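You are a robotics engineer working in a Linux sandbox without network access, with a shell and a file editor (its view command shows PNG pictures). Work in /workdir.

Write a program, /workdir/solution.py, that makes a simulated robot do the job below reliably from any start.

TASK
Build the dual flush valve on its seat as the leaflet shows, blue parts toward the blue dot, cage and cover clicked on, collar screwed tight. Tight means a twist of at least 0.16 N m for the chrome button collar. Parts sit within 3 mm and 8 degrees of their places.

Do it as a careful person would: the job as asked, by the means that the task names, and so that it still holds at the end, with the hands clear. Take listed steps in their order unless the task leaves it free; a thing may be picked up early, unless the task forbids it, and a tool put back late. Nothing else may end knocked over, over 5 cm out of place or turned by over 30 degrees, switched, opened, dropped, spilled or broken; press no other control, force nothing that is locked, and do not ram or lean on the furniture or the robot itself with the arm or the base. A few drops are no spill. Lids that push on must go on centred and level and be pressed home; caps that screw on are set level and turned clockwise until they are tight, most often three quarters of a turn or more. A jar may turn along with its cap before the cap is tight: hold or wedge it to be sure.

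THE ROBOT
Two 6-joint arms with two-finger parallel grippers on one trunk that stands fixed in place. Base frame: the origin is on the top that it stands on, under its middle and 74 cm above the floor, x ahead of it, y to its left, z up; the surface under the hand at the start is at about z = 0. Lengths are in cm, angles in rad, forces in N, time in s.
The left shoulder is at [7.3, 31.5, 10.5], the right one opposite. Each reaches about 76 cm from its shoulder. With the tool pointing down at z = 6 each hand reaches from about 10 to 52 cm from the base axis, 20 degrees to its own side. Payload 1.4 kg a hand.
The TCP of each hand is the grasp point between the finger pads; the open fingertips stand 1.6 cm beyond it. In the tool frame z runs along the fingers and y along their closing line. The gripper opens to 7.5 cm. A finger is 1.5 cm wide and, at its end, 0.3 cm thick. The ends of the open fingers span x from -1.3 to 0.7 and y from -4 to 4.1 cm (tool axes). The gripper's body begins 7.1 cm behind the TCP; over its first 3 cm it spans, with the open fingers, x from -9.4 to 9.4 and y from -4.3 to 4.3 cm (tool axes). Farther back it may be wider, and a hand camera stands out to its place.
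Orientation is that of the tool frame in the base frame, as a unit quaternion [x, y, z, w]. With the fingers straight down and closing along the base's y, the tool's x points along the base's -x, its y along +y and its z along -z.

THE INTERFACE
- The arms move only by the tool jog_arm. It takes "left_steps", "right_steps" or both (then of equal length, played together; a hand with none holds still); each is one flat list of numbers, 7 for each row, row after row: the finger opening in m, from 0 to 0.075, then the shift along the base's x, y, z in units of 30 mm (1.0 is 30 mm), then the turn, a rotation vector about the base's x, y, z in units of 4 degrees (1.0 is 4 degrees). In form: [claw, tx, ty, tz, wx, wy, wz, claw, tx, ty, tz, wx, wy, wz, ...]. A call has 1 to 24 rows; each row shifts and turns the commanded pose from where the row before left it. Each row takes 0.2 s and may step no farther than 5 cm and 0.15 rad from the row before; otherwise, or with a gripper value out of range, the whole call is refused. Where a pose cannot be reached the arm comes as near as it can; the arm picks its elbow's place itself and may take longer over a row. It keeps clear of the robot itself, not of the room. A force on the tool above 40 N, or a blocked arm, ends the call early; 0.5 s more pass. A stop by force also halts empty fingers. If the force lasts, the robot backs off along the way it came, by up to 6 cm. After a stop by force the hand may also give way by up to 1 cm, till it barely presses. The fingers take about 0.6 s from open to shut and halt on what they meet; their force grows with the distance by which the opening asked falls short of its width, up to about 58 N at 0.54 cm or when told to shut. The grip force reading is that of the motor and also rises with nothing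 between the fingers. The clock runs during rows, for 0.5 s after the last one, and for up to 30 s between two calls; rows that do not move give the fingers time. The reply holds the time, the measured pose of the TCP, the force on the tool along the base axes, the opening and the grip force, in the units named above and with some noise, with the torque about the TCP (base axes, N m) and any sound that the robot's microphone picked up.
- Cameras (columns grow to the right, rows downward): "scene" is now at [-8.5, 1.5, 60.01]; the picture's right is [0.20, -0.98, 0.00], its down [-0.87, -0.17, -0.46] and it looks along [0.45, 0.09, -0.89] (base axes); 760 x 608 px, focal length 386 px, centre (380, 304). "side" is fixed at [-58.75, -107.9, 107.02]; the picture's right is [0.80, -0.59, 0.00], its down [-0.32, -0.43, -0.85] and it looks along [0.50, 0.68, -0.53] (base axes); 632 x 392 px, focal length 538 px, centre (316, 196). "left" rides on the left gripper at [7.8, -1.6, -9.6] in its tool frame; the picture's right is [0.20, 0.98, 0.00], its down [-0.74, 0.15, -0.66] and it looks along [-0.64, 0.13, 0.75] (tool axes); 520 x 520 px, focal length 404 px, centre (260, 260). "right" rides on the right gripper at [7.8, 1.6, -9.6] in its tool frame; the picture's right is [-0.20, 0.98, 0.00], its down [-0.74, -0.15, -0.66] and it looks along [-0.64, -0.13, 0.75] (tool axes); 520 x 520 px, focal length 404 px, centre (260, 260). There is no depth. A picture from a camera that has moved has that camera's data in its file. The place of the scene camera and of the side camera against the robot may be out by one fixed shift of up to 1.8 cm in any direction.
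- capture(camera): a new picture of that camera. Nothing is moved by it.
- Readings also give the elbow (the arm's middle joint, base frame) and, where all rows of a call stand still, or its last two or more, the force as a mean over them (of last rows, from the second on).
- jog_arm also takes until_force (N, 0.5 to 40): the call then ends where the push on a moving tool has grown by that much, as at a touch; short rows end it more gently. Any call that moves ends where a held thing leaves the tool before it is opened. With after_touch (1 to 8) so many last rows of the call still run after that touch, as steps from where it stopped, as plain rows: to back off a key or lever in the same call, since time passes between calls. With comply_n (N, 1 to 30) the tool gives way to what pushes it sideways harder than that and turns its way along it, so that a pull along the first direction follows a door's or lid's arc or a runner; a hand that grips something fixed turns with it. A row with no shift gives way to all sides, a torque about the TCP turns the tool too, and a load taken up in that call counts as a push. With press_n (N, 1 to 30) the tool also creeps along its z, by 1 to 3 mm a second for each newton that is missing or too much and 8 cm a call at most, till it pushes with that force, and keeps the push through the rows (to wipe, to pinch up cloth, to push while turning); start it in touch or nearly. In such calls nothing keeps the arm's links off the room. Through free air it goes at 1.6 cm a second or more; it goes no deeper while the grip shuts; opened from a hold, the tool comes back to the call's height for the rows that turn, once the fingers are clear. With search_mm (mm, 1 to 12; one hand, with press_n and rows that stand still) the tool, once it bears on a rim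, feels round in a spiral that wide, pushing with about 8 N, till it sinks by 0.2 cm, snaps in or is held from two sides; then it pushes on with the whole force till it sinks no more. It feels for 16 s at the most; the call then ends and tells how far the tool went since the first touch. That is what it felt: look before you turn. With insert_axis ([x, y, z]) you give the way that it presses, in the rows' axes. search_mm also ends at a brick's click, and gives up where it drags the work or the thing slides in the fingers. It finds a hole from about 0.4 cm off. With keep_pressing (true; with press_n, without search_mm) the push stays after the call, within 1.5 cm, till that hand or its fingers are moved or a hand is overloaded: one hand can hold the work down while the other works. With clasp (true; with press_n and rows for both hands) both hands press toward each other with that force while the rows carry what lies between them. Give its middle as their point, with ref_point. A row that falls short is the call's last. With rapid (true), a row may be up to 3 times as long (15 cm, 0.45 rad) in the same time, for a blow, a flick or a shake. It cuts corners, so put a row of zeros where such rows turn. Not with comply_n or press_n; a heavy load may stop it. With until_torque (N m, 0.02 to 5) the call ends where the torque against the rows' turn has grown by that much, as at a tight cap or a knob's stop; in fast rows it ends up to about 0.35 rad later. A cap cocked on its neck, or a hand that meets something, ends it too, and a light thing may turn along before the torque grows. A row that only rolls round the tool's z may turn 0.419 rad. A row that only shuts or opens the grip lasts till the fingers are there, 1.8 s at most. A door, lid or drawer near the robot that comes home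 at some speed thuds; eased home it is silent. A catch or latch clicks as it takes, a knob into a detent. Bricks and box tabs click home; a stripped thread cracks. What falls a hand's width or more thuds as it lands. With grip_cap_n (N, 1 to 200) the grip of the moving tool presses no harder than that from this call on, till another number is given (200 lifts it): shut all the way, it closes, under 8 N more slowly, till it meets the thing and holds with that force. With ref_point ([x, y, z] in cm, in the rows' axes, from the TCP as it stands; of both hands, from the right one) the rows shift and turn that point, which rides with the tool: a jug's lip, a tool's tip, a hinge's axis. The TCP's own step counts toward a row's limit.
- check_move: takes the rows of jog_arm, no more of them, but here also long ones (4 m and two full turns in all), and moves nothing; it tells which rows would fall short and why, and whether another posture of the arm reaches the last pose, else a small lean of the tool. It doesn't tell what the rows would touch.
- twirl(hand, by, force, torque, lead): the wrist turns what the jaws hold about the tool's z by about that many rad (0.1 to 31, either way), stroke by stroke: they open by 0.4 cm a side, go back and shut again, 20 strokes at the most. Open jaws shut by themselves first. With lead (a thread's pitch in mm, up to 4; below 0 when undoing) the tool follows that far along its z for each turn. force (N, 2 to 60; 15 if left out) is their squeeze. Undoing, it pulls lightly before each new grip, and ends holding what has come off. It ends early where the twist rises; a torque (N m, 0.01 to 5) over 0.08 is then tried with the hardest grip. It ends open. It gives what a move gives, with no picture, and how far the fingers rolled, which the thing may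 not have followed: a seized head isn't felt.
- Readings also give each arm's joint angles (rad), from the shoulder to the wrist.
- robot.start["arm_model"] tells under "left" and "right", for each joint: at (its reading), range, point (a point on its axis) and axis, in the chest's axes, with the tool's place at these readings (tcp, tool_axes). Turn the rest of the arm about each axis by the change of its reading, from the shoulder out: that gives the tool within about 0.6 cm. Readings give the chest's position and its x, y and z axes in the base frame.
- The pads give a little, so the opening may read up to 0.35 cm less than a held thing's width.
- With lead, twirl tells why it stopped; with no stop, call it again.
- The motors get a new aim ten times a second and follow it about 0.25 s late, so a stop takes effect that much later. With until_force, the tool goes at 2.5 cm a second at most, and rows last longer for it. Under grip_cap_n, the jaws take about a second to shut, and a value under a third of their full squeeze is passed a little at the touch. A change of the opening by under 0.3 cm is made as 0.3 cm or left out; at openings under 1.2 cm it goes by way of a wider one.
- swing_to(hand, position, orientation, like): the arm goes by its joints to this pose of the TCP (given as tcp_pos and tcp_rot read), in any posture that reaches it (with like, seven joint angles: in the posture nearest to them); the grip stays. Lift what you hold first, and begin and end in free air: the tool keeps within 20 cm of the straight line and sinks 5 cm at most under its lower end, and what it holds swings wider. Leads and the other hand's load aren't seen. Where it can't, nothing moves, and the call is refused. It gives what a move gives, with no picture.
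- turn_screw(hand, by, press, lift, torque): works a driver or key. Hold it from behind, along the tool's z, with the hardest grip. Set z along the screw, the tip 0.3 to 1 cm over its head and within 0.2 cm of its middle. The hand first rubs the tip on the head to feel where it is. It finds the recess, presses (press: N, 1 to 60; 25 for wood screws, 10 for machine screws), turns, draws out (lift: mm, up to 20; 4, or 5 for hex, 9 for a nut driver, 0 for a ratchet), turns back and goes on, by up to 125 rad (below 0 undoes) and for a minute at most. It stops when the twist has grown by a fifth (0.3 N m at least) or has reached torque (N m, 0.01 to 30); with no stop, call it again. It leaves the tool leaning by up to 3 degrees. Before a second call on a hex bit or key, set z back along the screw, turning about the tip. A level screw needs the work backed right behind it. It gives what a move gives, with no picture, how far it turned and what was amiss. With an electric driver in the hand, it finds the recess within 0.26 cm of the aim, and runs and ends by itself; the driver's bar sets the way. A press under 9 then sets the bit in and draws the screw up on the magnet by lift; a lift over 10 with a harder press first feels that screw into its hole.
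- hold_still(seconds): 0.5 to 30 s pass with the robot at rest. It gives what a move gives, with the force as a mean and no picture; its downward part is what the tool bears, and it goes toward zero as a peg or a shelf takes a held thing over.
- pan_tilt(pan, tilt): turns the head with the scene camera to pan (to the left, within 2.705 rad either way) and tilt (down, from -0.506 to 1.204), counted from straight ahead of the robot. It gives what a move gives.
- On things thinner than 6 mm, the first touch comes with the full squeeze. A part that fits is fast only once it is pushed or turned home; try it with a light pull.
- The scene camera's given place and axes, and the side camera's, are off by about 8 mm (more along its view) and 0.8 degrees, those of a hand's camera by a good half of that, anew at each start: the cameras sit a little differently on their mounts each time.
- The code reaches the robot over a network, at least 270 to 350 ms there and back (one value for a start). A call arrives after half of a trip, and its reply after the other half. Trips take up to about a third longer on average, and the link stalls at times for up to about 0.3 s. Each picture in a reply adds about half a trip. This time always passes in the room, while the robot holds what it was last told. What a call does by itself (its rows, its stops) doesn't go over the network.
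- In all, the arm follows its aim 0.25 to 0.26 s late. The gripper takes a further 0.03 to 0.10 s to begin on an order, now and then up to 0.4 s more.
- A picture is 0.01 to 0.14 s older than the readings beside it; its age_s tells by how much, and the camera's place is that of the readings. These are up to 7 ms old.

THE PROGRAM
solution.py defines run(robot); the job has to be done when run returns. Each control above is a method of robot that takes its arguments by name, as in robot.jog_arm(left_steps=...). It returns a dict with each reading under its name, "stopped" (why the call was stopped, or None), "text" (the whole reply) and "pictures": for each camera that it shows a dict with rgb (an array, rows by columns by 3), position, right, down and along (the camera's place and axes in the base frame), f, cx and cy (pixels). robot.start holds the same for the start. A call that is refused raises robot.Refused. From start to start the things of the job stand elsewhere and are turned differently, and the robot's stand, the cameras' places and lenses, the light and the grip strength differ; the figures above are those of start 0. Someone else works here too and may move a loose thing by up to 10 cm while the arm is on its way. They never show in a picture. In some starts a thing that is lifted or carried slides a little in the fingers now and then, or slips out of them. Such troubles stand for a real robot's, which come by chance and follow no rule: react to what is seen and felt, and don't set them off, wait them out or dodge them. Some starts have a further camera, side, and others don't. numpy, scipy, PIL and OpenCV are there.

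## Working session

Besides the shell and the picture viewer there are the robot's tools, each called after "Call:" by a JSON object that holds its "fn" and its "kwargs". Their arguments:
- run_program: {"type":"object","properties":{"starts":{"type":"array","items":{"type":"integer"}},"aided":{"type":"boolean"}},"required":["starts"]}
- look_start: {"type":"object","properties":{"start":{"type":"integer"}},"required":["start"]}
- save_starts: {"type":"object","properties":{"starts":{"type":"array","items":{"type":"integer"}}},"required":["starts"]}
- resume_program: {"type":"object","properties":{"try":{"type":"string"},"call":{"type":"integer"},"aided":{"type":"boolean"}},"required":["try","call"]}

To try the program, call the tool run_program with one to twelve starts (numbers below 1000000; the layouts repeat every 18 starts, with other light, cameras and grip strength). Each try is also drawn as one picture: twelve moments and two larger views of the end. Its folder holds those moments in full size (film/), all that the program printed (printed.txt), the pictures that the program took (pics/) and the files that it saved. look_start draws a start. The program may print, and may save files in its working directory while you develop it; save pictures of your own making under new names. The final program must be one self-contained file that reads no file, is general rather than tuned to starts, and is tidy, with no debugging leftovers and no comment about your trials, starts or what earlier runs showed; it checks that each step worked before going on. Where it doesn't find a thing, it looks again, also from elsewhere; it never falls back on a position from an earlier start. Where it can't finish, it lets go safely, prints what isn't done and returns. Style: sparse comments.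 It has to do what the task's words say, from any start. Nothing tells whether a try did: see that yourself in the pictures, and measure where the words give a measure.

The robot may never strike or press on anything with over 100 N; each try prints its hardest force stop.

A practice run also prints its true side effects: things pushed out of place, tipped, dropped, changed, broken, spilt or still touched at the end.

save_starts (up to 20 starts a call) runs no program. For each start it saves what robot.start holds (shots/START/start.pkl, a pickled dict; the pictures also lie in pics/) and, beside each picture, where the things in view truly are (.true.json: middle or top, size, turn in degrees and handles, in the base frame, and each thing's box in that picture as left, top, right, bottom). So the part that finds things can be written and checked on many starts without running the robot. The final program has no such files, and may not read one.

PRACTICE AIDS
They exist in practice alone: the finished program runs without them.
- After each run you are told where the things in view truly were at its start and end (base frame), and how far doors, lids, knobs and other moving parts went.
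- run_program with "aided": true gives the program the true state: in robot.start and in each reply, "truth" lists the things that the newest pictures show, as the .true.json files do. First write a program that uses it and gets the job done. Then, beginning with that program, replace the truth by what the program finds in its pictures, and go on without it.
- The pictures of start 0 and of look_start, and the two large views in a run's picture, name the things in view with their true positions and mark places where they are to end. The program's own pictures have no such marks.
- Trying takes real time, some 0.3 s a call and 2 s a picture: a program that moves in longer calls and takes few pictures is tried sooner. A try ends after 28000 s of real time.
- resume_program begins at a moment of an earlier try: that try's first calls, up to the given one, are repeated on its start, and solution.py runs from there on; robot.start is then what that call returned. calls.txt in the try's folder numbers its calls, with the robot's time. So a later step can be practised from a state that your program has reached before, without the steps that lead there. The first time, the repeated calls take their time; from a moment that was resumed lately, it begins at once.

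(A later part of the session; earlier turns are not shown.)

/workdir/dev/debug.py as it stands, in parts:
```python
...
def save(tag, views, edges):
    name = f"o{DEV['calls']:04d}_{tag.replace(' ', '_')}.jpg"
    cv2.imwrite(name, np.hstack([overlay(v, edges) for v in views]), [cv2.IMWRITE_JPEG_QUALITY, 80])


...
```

Call:
{"fn": "run_program", "kwargs": {"starts": [168,169,170,171,172,173,174,175,176,177,178,179]}}

```text
start 168: the program ran to its end; ended at 1440 s after 551 calls; force stops 0; side effects: none; picture: runs/093_start168/film.png
truly, at the start (base frame, cm): red valve washer middle [29.0, 48.7, 0.5], turned 17.0 degrees; grey lift tube middle [16.5, 39.5, 3.9], turned 96.0 degrees; blue float middle [16.4, 18.9, 2.1], turned -40.0 degrees; green float middle [15.0, 13.1, 1.3], turned 179.0 degrees; blue push rod middle [27.3, 0.4, 2.5], turned -90.0 degrees; blue dotted button middle [27.1, 42.1, 1.1], turned -93.0 degrees; green push rod middle [27.3, -3.8, 2.5], turned -90.0 degrees; green dotted button middle [10.8, 2.0, 1.1], turned 45.0 degrees; valve cage middle [15.8, -9.4, 3.1], turned 9.0 degrees; grey valve cover middle [48.0, 48.5, 1.2], turned -54.0 degrees; chrome button collar middle [41.8, -0.8, 1.7], turned 97.0 degrees
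truly, at the end (base frame, cm): red valve washer middle [33.3, 21.8, 2.9], turned -43.0 degrees; grey lift tube middle [33.3, 21.7, 6.7], turned -2.0 degrees; blue float middle [33.3, 26.8, 7.5], turned 36.0 degrees; green float middle [33.3, 16.7, 6.7], turned 150.0 degrees; blue dotted button middle [33.3, 22.8, 15.8], turned 90.0 degrees; green dotted button middle [33.3, 20.8, 15.8], turned -90.0 degrees; valve cage middle [33.3, 21.8, 7.6], turned -90.0 degrees; grey valve cover middle [33.3, 21.8, 12.4], turned -90.0 degrees; chrome button collar middle [33.3, 21.8, 13.8], turned 113.0 degrees; grey nozzle strip middle [24.8, -85.9, 0.8], turned -90.0 degrees
The valve is built.

start 169: the program ran to its end; ended at 1321 s after 528 calls; force stops 0; side effects: none; picture: runs/093_start169/film.png
truly, at the start (base frame, cm): red valve washer middle [24.5, 34.1, 0.5], turned 163.0 degrees; grey lift tube middle [34.7, -13.6, 3.9], turned 76.0 degrees; blue float middle [25.7, 25.2, 2.1], turned -71.0 degrees; green float middle [26.3, 15.7, 1.3], turned 54.0 degrees; blue dotted button middle [14.6, 5.7, 1.1], turned -5.0 degrees; green push rod middle [27.3, -23.8, 2.5], turned -90.0 degrees; green dotted button middle [17.0, -15.7, 1.1], turned 88.0 degrees; valve cage middle [14.9, -5.0, 3.1], turned -78.0 degrees; grey valve cover middle [47.1, 30.4, 1.2], turned 129.0 degrees; chrome button collar middle [48.5, -31.5, 1.7], turned -122.0 degrees; valve leaflet middle [59.7, -0.4, 13.3], turned -95.0 degrees
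truly, at the end (base frame, cm): red valve washer middle [33.3, 1.8, 2.9], turned 105.0 degrees; grey lift tube middle [33.3, 1.9, 6.7], turned 86.0 degrees; blue float middle [33.3, 6.8, 7.5], turned -145.0 degrees; green float middle [33.3, -3.2, 6.7], turned 7.0 degrees; blue dotted button middle [33.2, 2.7, 15.8], turned 90.0 degrees; green dotted button middle [33.3, 0.7, 15.8], turned -90.0 degrees; valve cage middle [33.3, 1.8, 7.6], turned -90.0 degrees; grey valve cover middle [33.3, 1.8, 12.4], turned 90.0 degrees; chrome button collar middle [33.3, 1.8, 13.8], turned -92.0 degrees
The valve is built.

start 170: the program ran to its end; ended at 1509 s after 596 calls; force stops 0; side effects: none; picture: runs/093_start170/film.png
truly, at the start (base frame, cm): red valve washer middle [20.6, 13.1, 0.5], turned -35.0 degrees; grey lift tube middle [39.8, 38.2, 3.9], turned -156.0 degrees; blue float middle [13.0, 49.7, 2.1], turned 101.0 degrees; green float middle [22.6, 3.4, 1.3], turned -87.0 degrees; blue push rod middle [27.3, -9.6, 2.5], turned -90.0 degrees; blue dotted button middle [37.8, 46.9, 1.1], turned -41.0 degrees; green push rod middle [27.3, -13.8, 2.5], turned -90.0 degrees; green dotted button middle [52.3, -16.3, 1.1], turned 88.0 degrees; valve cage middle [34.3, -10.7, 3.1], turned -104.0 degrees; grey valve cover middle [21.1, 32.2, 1.2], turned 14.0 degrees; chrome button collar middle [36.8, -25.2, 1.7], turned 139.0 degrees; valve leaflet middle [54.7, 10.2, 13.3], turned -85.0 degrees
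truly, at the end (base frame, cm): red valve washer middle [33.3, 11.8, 2.9], turned -16.0 degrees; grey lift tube middle [33.2, 11.8, 6.7], turned 159.0 degrees; blue float middle [33.3, 16.8, 7.5], turned -49.0 degrees; green float middle [33.3, 6.7, 6.7], turned -102.0 degrees; blue dotted button middle [33.3, 12.9, 15.8], turned 88.0 degrees; green dotted button middle [33.3, 10.8, 15.8], turned -92.0 degrees; valve cage middle [33.3, 11.8, 7.6], turned -90.0 degrees; grey valve cover middle [33.3, 11.8, 12.4], turned -90.0 degrees; chrome button collar middle [33.3, 11.8, 13.8], turned 169.0 degrees
The valve is built.

start 171: the program ran to its end; ended at 1686 s after 647 calls; force stops 0; side effects: none; picture: runs/093_start171/film.png
truly, at the start (base frame, cm): red valve washer middle [16.5, 1.4, 0.5], turned -171.0 degrees; grey lift tube middle [21.6, 9.3, 3.9], turned -5.0 degrees; blue float middle [11.0, 17.1, 2.1], turned -142.0 degrees; green float middle [20.2, -37.9, 1.3], turned -73.0 degrees; blue dotted button middle [41.7, 15.5, 1.1], turned 85.0 degrees; green dotted button middle [48.5, -17.0, 1.1], turned 171.0 degrees; valve cage middle [43.3, -31.4, 3.1], turned 3.0 degrees; grey valve cover middle [43.7, 22.0, 1.2], turned 175.0 degrees; chrome button collar middle [16.3, -13.2, 1.7], turned 44.0 degrees; valve leaflet middle [63.2, -5.0, 13.3], turned -86.0 degrees
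truly, at the end (base frame, cm): red valve washer middle [33.3, -8.2, 2.9], turned 140.0 degrees; grey lift tube middle [33.4, -8.2, 6.7], turned 54.0 degrees; blue float middle [33.3, -3.2, 7.5], turned 173.0 degrees; green float middle [33.3, -13.2, 6.7], turned 81.0 degrees; blue dotted button middle [33.3, -7.1, 15.8], turned 91.0 degrees; green dotted button middle [33.2, -9.1, 15.8], turned -89.0 degrees; valve cage middle [33.3, -8.2, 7.6], turned -90.0 degrees; grey valve cover middle [33.3, -8.2, 12.4], turned 90.0 degrees; chrome button collar middle [33.3, -8.2, 13.8], turned 51.0 degrees
Trying again: the right arm stopped short (the lift tube slipped out)
Trying again: the left arm stopped short (the lift tube slipped out)
Trying again: the right arm stopped short (the cage slipped out)
The valve is built.

start 172: the program ran to its end; ended at 1483 s after 591 calls; force stops 0; side effects: none; picture: runs/093_start172/film.png
truly, at the start (base frame, cm): red valve washer middle [25.2, 13.3, 0.5], turned 123.0 degrees; grey lift tube middle [14.2, 15.2, 3.9], turned 76.0 degrees; blue float middle [21.3, 23.2, 2.1], turned -125.0 degrees; green float middle [30.2, -32.0, 1.3], turned -85.0 degrees; blue dotted button middle [43.8, 16.3, 1.1], turned -6.0 degrees; green dotted button middle [38.1, -20.4, 1.1], turned -8.0 degrees; valve cage middle [13.7, -4.0, 3.1], turned -136.0 degrees; grey valve cover middle [38.7, 35.2, 1.2], turned 153.0 degrees; chrome button collar middle [30.0, -12.3, 1.7], turned -173.0 degrees; valve leaflet middle [59.1, -5.3, 13.3], turned -93.0 degrees
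truly, at the end (base frame, cm): red valve washer middle [33.3, 1.8, 2.9], turned 112.0 degrees; grey lift tube middle [33.3, 1.7, 6.7], turned 65.0 degrees; blue float middle [33.3, 6.8, 7.5], turned 152.0 degrees; green float middle [33.3, -3.2, 6.7], turned 6.0 degrees; blue dotted button middle [33.3, 3.0, 15.8], turned 91.0 degrees; green dotted button middle [33.4, 0.9, 15.8], turned -89.0 degrees; valve cage middle [33.3, 1.8, 7.6], turned -90.0 degrees; grey valve cover middle [33.3, 1.8, 12.4], turned 90.0 degrees; chrome button collar middle [33.3, 1.8, 13.8], turned 175.0 degrees
Trying again: the jaws did not close on the cover
The valve is built.

start 173: the program ran to its end; ended at 1535 s after 593 calls; force stops 0; side effects: none; picture: runs/093_start173/film.png
truly, at the start (base frame, cm): red valve washer middle [17.1, -21.6, 0.5], turned 47.0 degrees; grey lift tube middle [39.5, -2.9, 3.9], turned -136.0 degrees; blue float middle [41.7, 5.8, 2.1], turned 84.0 degrees; green float middle [36.7, -61.5, 1.3], turned -98.0 degrees; blue push rod middle [27.3, -49.6, 2.5], turned -90.0 degrees; blue dotted button middle [22.8, -11.5, 1.1], turned 138.0 degrees; green push rod middle [27.3, -53.8, 2.5], turned -90.0 degrees; green dotted button middle [43.0, -55.6, 1.1], turned 78.0 degrees; valve cage middle [13.0, -47.5, 3.1], turned -44.0 degrees; grey valve cover middle [12.5, -3.4, 1.2], turned 61.0 degrees; chrome button collar middle [37.1, -42.0, 1.7], turned -17.0 degrees; red scrap tray middle [31.8, 66.5, 1.4], turned -90.0 degrees
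truly, at the end (base frame, cm): red valve washer middle [33.3, -28.2, 2.9], turned 44.0 degrees; grey lift tube middle [33.3, -28.1, 6.7], turned 179.0 degrees; blue float middle [33.4, -23.2, 7.5], turned 114.0 degrees; green float middle [33.3, -33.2, 6.7], turned -142.0 degrees; blue push rod middle [33.3, -27.2, 14.0], turned -51.0 degrees; blue dotted button middle [33.3, -27.1, 15.8], turned 90.0 degrees; green push rod middle [33.3, -29.2, 14.0], turned -31.0 degrees; green dotted button middle [33.3, -29.2, 15.8], turned -87.0 degrees; valve cage middle [33.3, -28.2, 7.6], turned -90.0 degrees; grey valve cover middle [33.3, -28.2, 12.4], turned -90.0 degrees; chrome button collar middle [33.3, -28.2, 13.8], turned -1.0 degrees; red scrap tray middle [31.8, 66.5, 1.4], turned -90.0 degrees
The valve is built.

start 174: the program ran to its end; ended at 1367 s after 544 calls; force stops 0; side effects: none; picture: runs/093_start174/film.png
truly, at the start (base frame, cm): red valve washer middle [43.3, 23.5, 0.5], turned 72.0 degrees; grey lift tube middle [32.9, 22.4, 3.9], turned 112.0 degrees; blue float middle [45.5, 9.0, 2.1], turned -3.0 degrees; green float middle [27.7, -7.8, 1.3], turned 147.0 degrees; blue push rod middle [27.3, -19.6, 2.5], turned -90.0 degrees; blue dotted button middle [19.3, 5.0, 1.1], turned 83.0 degrees; green dotted button middle [15.9, -15.1, 1.1], turned -106.0 degrees; valve cage middle [39.8, -19.8, 3.1], turned 142.0 degrees; grey valve cover middle [38.9, 34.7, 1.2], turned 127.0 degrees; chrome button collar middle [20.0, -3.6, 1.7], turned 56.0 degrees; valve leaflet middle [62.5, 7.1, 13.3], turned -96.0 degrees
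truly, at the end (base frame, cm): red valve washer middle [33.4, 1.8, 2.9], turned 30.0 degrees; grey lift tube middle [33.4, 1.8, 6.7], turned 91.0 degrees; blue float middle [33.3, 6.8, 7.5], turned -47.0 degrees; green float middle [33.3, -3.2, 6.7], turned -166.0 degrees; blue push rod middle [33.3, 2.8, 14.0], turned -59.0 degrees; blue dotted button middle [33.2, 2.9, 15.8], turned 89.0 degrees; green dotted button middle [33.3, 0.8, 15.8], turned -91.0 degrees; valve cage middle [33.3, 1.8, 7.6], turned -90.0 degrees; grey valve cover middle [33.3, 1.8, 12.4], turned 90.0 degrees; chrome button collar middle [33.3, 1.8, 13.8], turned 73.0 degrees
The valve is built.

start 175: the program ran to its end; ended at 1464 s after 571 calls; force stops 0; side effects: none; picture: runs/093_start175/film.png
truly, at the start (base frame, cm): red valve washer middle [22.0, 2.4, 0.5], turned 131.0 degrees; grey lift tube middle [20.3, 10.1, 3.9], turned 5.0 degrees; blue float middle [47.7, 33.9, 2.1], turned 142.0 degrees; green float middle [45.9, -21.3, 1.3], turned 31.0 degrees; blue dotted button middle [41.8, 19.7, 1.1], turned 168.0 degrees; green dotted button middle [57.5, -20.6, 1.1], turned 61.0 degrees; valve cage middle [13.9, -16.6, 3.1], turned 24.0 degrees; grey valve cover middle [30.0, 26.5, 1.2], turned 42.0 degrees; chrome button collar middle [35.5, -30.7, 1.7], turned 11.0 degrees; valve leaflet middle [58.8, 6.3, 13.3], turned -85.0 degrees
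truly, at the end (base frame, cm): red valve washer middle [33.3, 1.7, 2.9], turned 151.0 degrees; grey lift tube middle [33.2, 1.7, 6.7], turned 20.0 degrees; blue float middle [33.3, 6.7, 7.5], turned 60.0 degrees; green float middle [33.3, -3.2, 6.7], turned 109.0 degrees; blue dotted button middle [33.3, 2.8, 15.8], turned 90.0 degrees; green dotted button middle [33.3, 0.8, 15.8], turned -90.0 degrees; valve cage middle [33.3, 1.8, 7.6], turned -90.0 degrees; grey valve cover middle [33.3, 1.8, 12.4], turned 90.0 degrees; chrome button collar middle [33.3, 1.8, 13.8], turned 57.0 degrees
The valve is built.

start 176: the program ran to its end; ended at 1456 s after 557 calls; force stops 0; side effects: none; picture: runs/093_start176/film.png
truly, at the start (base frame, cm): red valve washer middle [33.4, -2.6, 0.5], turned 0.0 degrees; grey lift tube middle [41.4, 39.6, 3.9], turned -12.0 degrees; blue float middle [19.1, 17.8, 2.1], turned 89.0 degrees; green float middle [45.1, -18.9, 1.3], turned 133.0 degrees; blue dotted button middle [23.0, 7.8, 1.1], turned -130.0 degrees; green dotted button middle [15.5, -2.7, 1.1], turned -163.0 degrees; valve cage middle [16.2, -15.3, 3.1], turned 174.0 degrees; grey valve cover middle [26.2, 32.5, 1.2], turned 91.0 degrees; chrome button collar middle [38.0, -10.6, 1.7], turned -32.0 degrees; valve leaflet middle [63.0, 14.6, 13.3], turned -102.0 degrees
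truly, at the end (base frame, cm): red valve washer middle [33.4, 11.8, 2.9], turned 22.0 degrees; grey lift tube middle [33.4, 11.8, 6.7], turned -57.0 degrees; blue float middle [33.4, 16.8, 7.5], turned 38.0 degrees; green float middle [33.3, 6.8, 6.7], turned -158.0 degrees; blue dotted button middle [33.2, 12.8, 15.8], turned 90.0 degrees; green dotted button middle [33.3, 10.8, 15.8], turned -90.0 degrees; valve cage middle [33.3, 11.8, 7.6], turned -90.0 degrees; grey valve cover middle [33.3, 11.8, 12.4], turned 90.0 degrees; chrome button collar middle [33.3, 11.8, 13.8], turned -5.0 degrees
Trying again: the left arm stopped short (the cage slipped out)
The valve is built.

start 177: the program ran to its end; ended at 1507 s after 565 calls; force stops 0; side effects: none; picture: runs/093_start177/film.png
truly, at the start (base frame, cm): red valve washer middle [39.9, 6.7, 0.5], turned 164.0 degrees; grey lift tube middle [16.4, 18.3, 3.9], turned -126.0 degrees; blue float middle [21.6, 34.6, 2.1], turned -135.0 degrees; green float middle [37.2, 20.2, 1.3], turned -174.0 degrees; blue dotted button middle [41.4, 41.8, 1.1], turned 62.0 degrees; green dotted button middle [9.7, -2.8, 1.1], turned 20.0 degrees; valve cage middle [50.8, -18.8, 3.1], turned -57.0 degrees; grey valve cover middle [25.1, 45.9, 1.2], turned 90.0 degrees; chrome button collar middle [35.6, -26.2, 1.7], turned 145.0 degrees; valve leaflet middle [57.0, 15.6, 13.3], turned -89.0 degrees
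truly, at the end (base frame, cm): red valve washer middle [28.4, 6.7, 2.9], turned 149.0 degrees; grey lift tube middle [28.4, 6.7, 6.7], turned -158.0 degrees; blue float middle [28.3, 11.7, 7.5], turned 82.0 degrees; green float middle [28.3, 1.7, 6.7], turned 128.0 degrees; blue dotted button middle [28.2, 7.9, 15.8], turned 89.0 degrees; green dotted button middle [28.1, 5.7, 15.8], turned -95.0 degrees; valve cage middle [28.3, 6.8, 7.6], turned -90.0 degrees; grey valve cover middle [28.3, 6.8, 12.4], turned 90.0 degrees; chrome button collar middle [28.3, 6.8, 13.8], turned -170.0 degrees
Trying again: the right arm stopped short (the cage slipped out)
The valve is built.

start 178: the program ran to its end; ended at 1408 s after 538 calls; force stops 0; side effects: none; picture: runs/093_start178/film.png
truly, at the start (base frame, cm): red valve washer middle [11.3, 16.6, 0.5], turned 20.0 degrees; grey lift tube middle [45.0, -5.1, 3.9], turned -177.0 degrees; blue float middle [25.8, 4.6, 2.1], turned -96.0 degrees; green float middle [32.9, -39.5, 1.3], turned -27.0 degrees; blue push rod middle [27.3, -29.6, 2.5], turned -90.0 degrees; blue dotted button middle [21.2, 11.6, 1.1], turned -25.0 degrees; green push rod middle [27.3, -33.8, 2.5], turned -90.0 degrees; green dotted button middle [53.6, -42.8, 1.1], turned 81.0 degrees; valve cage middle [16.2, -14.3, 3.1], turned 44.0 degrees; grey valve cover middle [35.0, 18.6, 1.2], turned 86.0 degrees; chrome button collar middle [51.7, -33.1, 1.7], turned 169.0 degrees; valve leaflet middle [63.9, -4.3, 13.3], turned -96.0 degrees
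truly, at the end (base frame, cm): red valve washer middle [33.3, -8.2, 2.9], turned -13.0 degrees; grey lift tube middle [33.2, -8.2, 6.7], turned -163.0 degrees; blue float middle [33.3, -3.1, 7.5], turned -82.0 degrees; green float middle [33.3, -13.2, 6.7], turned 85.0 degrees; blue dotted button middle [33.3, -7.3, 15.8], turned 90.0 degrees; green dotted button middle [33.2, -9.3, 15.8], turned -91.0 degrees; valve cage middle [33.3, -8.2, 7.6], turned -90.0 degrees; grey valve cover middle [33.3, -8.2, 12.4], turned 90.0 degrees; chrome button collar middle [33.3, -8.2, 13.8], turned -145.0 degrees
The valve is built.

start 179: the program ran to its end; ended at 1359 s after 512 calls; force stops 0; side effects: none; picture: runs/093_start179/film.png
truly, at the start (base frame, cm): red valve washer middle [15.7, 25.0, 0.5], turned 163.0 degrees; grey lift tube middle [26.2, 36.4, 3.9], turned -103.0 degrees; blue float middle [24.6, 8.0, 2.1], turned -61.0 degrees; green float middle [19.1, -5.6, 1.3], turned -131.0 degrees; blue dotted button middle [7.8, 51.4, 1.1], turned -10.0 degrees; green dotted button middle [15.6, 9.4, 1.1], turned -166.0 degrees; valve cage middle [45.4, -9.4, 3.1], turned 175.0 degrees; grey valve cover middle [40.8, 46.8, 1.2], turned -167.0 degrees; chrome button collar middle [45.4, 28.1, 1.7], turned 75.0 degrees; valve leaflet middle [62.9, 29.3, 13.3], turned -82.0 degrees
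truly, at the end (base frame, cm): red valve washer middle [33.3, 21.7, 2.9], turned 121.0 degrees; grey lift tube middle [33.3, 21.7, 6.7], turned -128.0 degrees; blue float middle [33.3, 26.8, 7.5], turned 42.0 degrees; green float middle [33.3, 16.8, 6.7], turned -134.0 degrees; blue dotted button middle [33.3, 22.9, 15.8], turned 88.0 degrees; green dotted button middle [33.3, 20.8, 15.8], turned -91.0 degrees; valve cage middle [33.3, 21.8, 7.6], turned -90.0 degrees; grey valve cover middle [33.3, 21.8, 12.4], turned 90.0 degrees; chrome button collar middle [33.3, 21.8, 13.8], turned 74.0 degrees; grey nozzle strip middle [24.8, -85.9, 0.8], turned -90.0 degrees
The valve is built.
```

```bash
cd /workdir && md5sum solution.py /tmp/final_091.py && python3 -m py_compile solution.py && grep -nE "note\(|DEV|pickle|\bopen\(|truth|INJECT" solution.py; sed -n 1,16p solution.py; for d in runs/093_*; do echo "$d: $(tail -1 $d/printed.txt)"; done; python3 - <<'EOF'
from PIL import Image
import glob
tiles=[Image.open(f).convert('RGB') for f in sorted(glob.glob('/workdir/runs/093_*/film.png'))]
w,h=tiles[0].size
out=Image.new('RGB',(4*480,3*384))
for i,t in enumerate(tiles):
    out.paste(t.crop((70,600,570,1000)).resize((480,384)),(i%4*480,i//4*384))
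out.save('/workdir/v/ends_093.png')
EOF
```

```text
f2af67574e398c7cd8a91ca1fc0b7d7b  solution.py
f2af67574e398c7cd8a91ca1fc0b7d7b  /tmp/final_091.py
"""Builds the dual flush valve with two arms, guided by 3D models fitted to the pictures. Lengths in cm."""
from collections import namedtuple
from contextlib import suppress
from copy import copy
from functools import lru_cache

import cv2
import numpy as np
from scipy.optimize import least_squares
from scipy.spatial import ConvexHull

cv2.setNumThreads(1)
PI = np.pi
DEG = PI / 180
UP = np.array([0.0, 0.0, 1.0])

runs/093_start168: The valve is built.
runs/093_start169: The valve is built.
runs/093_start170: The valve is built.
runs/093_start171: The valve is built.
runs/093_start172: The valve is built.
runs/093_start173: The valve is built.
runs/093_start174: The valve is built.
runs/093_start175: The valve is built.
runs/093_start176: The valve is built.
runs/093_start177: The valve is built.
runs/093_start178: The valve is built.
runs/093_start179: The valve is built.
```

View /workdir/runs/093_start171/film.png

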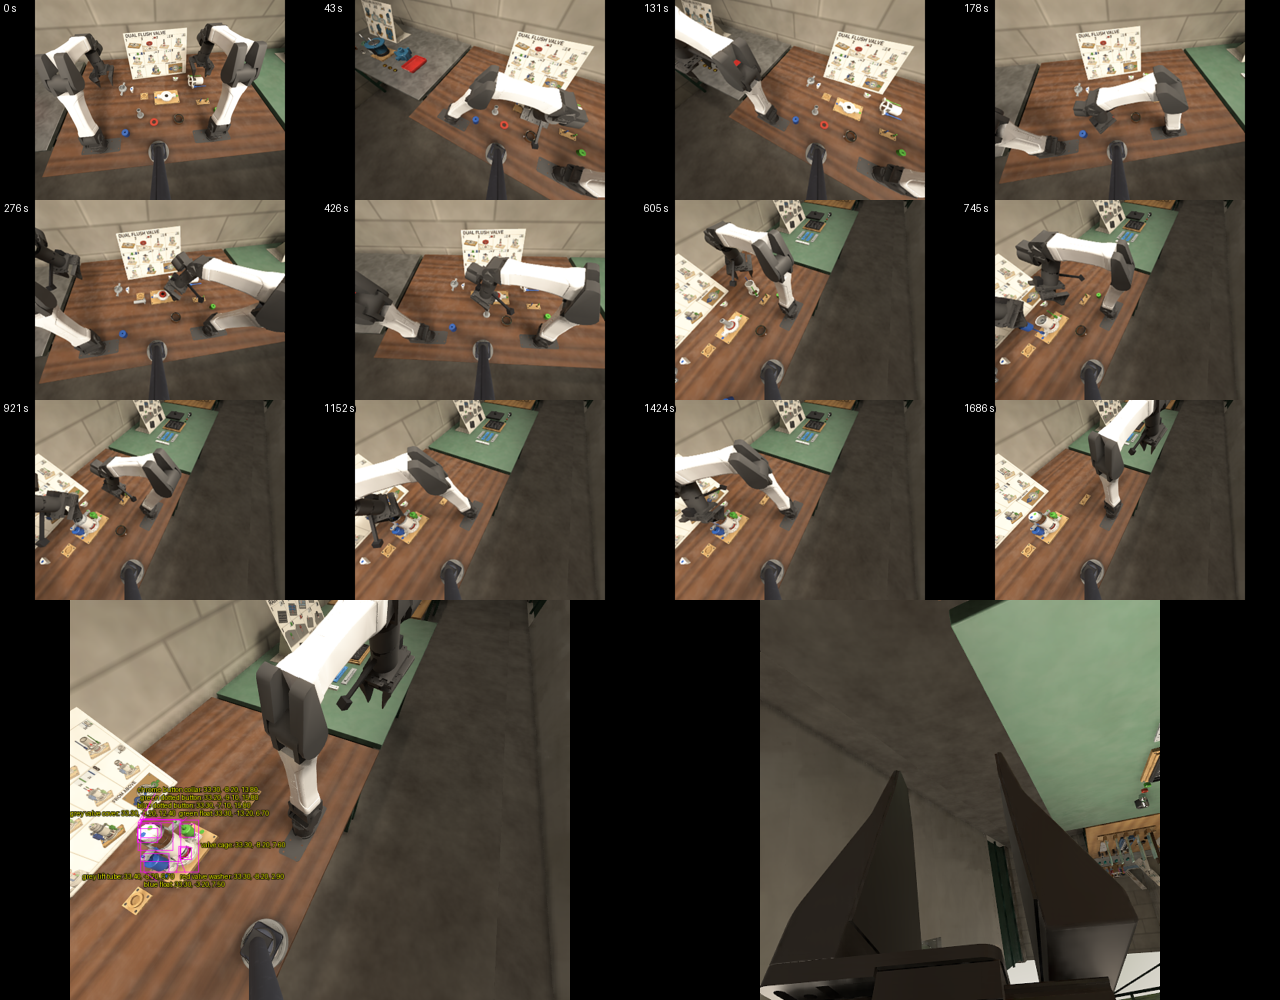

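```bash
cd /workdir && md5sum solution.py /tmp/final_091.py && python3 -m py_compile solution.py && wc -l solution.py && grep -nE "open\(|pickle|np\.load|imread|imwrite|\.save\(|truth" solution.py | head; ls v/ends_093.png; for d in runs/093_*; do echo "$d: $(grep -ciE 'slip|lost|drop' $d/printed.txt) | $(tail -n 1 $d/printed.txt)"; done
```

```text
f2af67574e398c7cd8a91ca1fc0b7d7b  solution.py
f2af67574e398c7cd8a91ca1fc0b7d7b  /tmp/final_091.py
2683 solution.py
v/ends_093.png
runs/093_start168: 0 | The valve is built.
runs/093_start169: 0 | The valve is built.
runs/093_start170: 0 | The valve is built.
runs/093_start171: 3 | The valve is built.
runs/093_start172: 0 | The valve is built.
runs/093_start173: 0 | The valve is built.
runs/093_start174: 0 | The valve is built.
runs/093_start175: 0 | The valve is built.
runs/093_start176: 1 | The valve is built.
runs/093_start177: 1 | The valve is built.
runs/093_start178: 0 | The valve is built.
runs/093_start179: 0 | The valve is built.
```

View /workdir/v/ends_093.png

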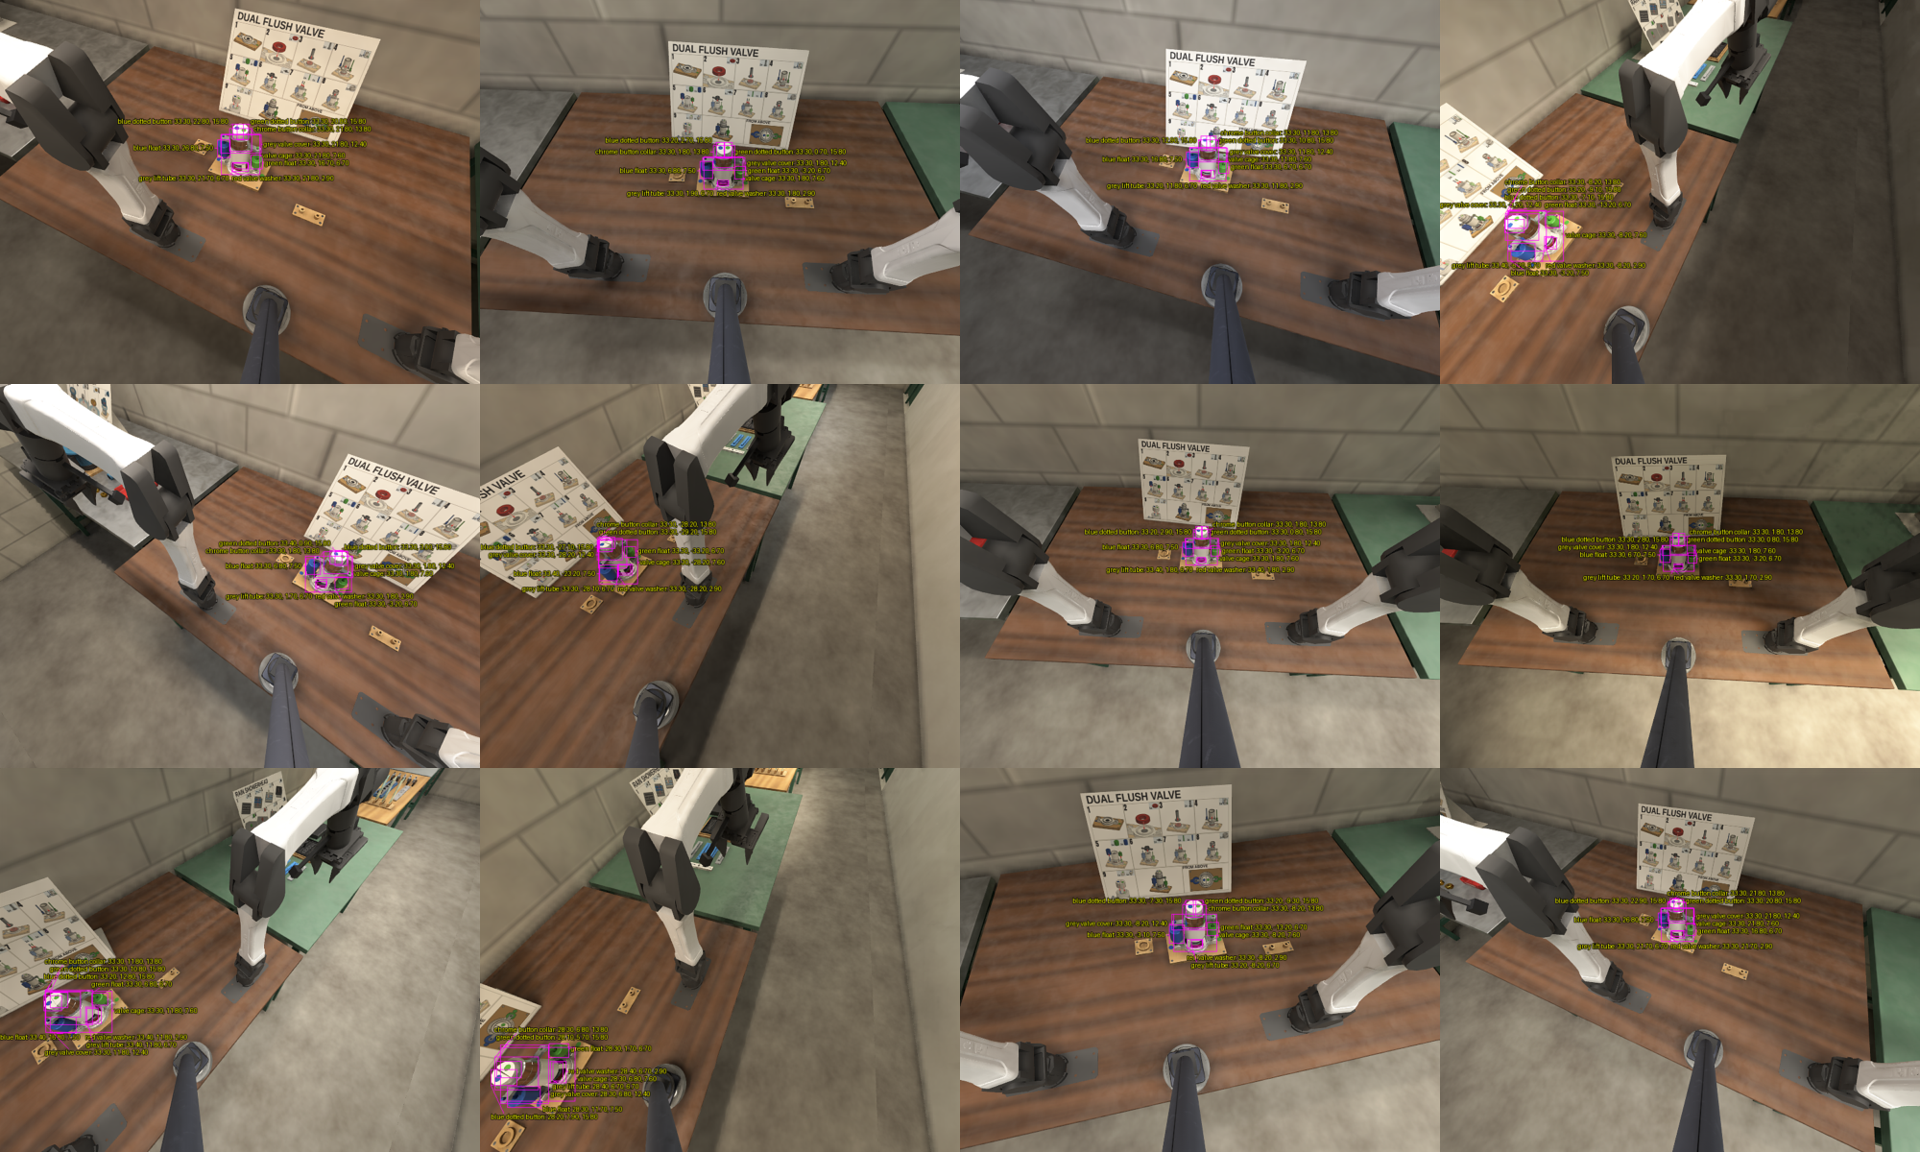

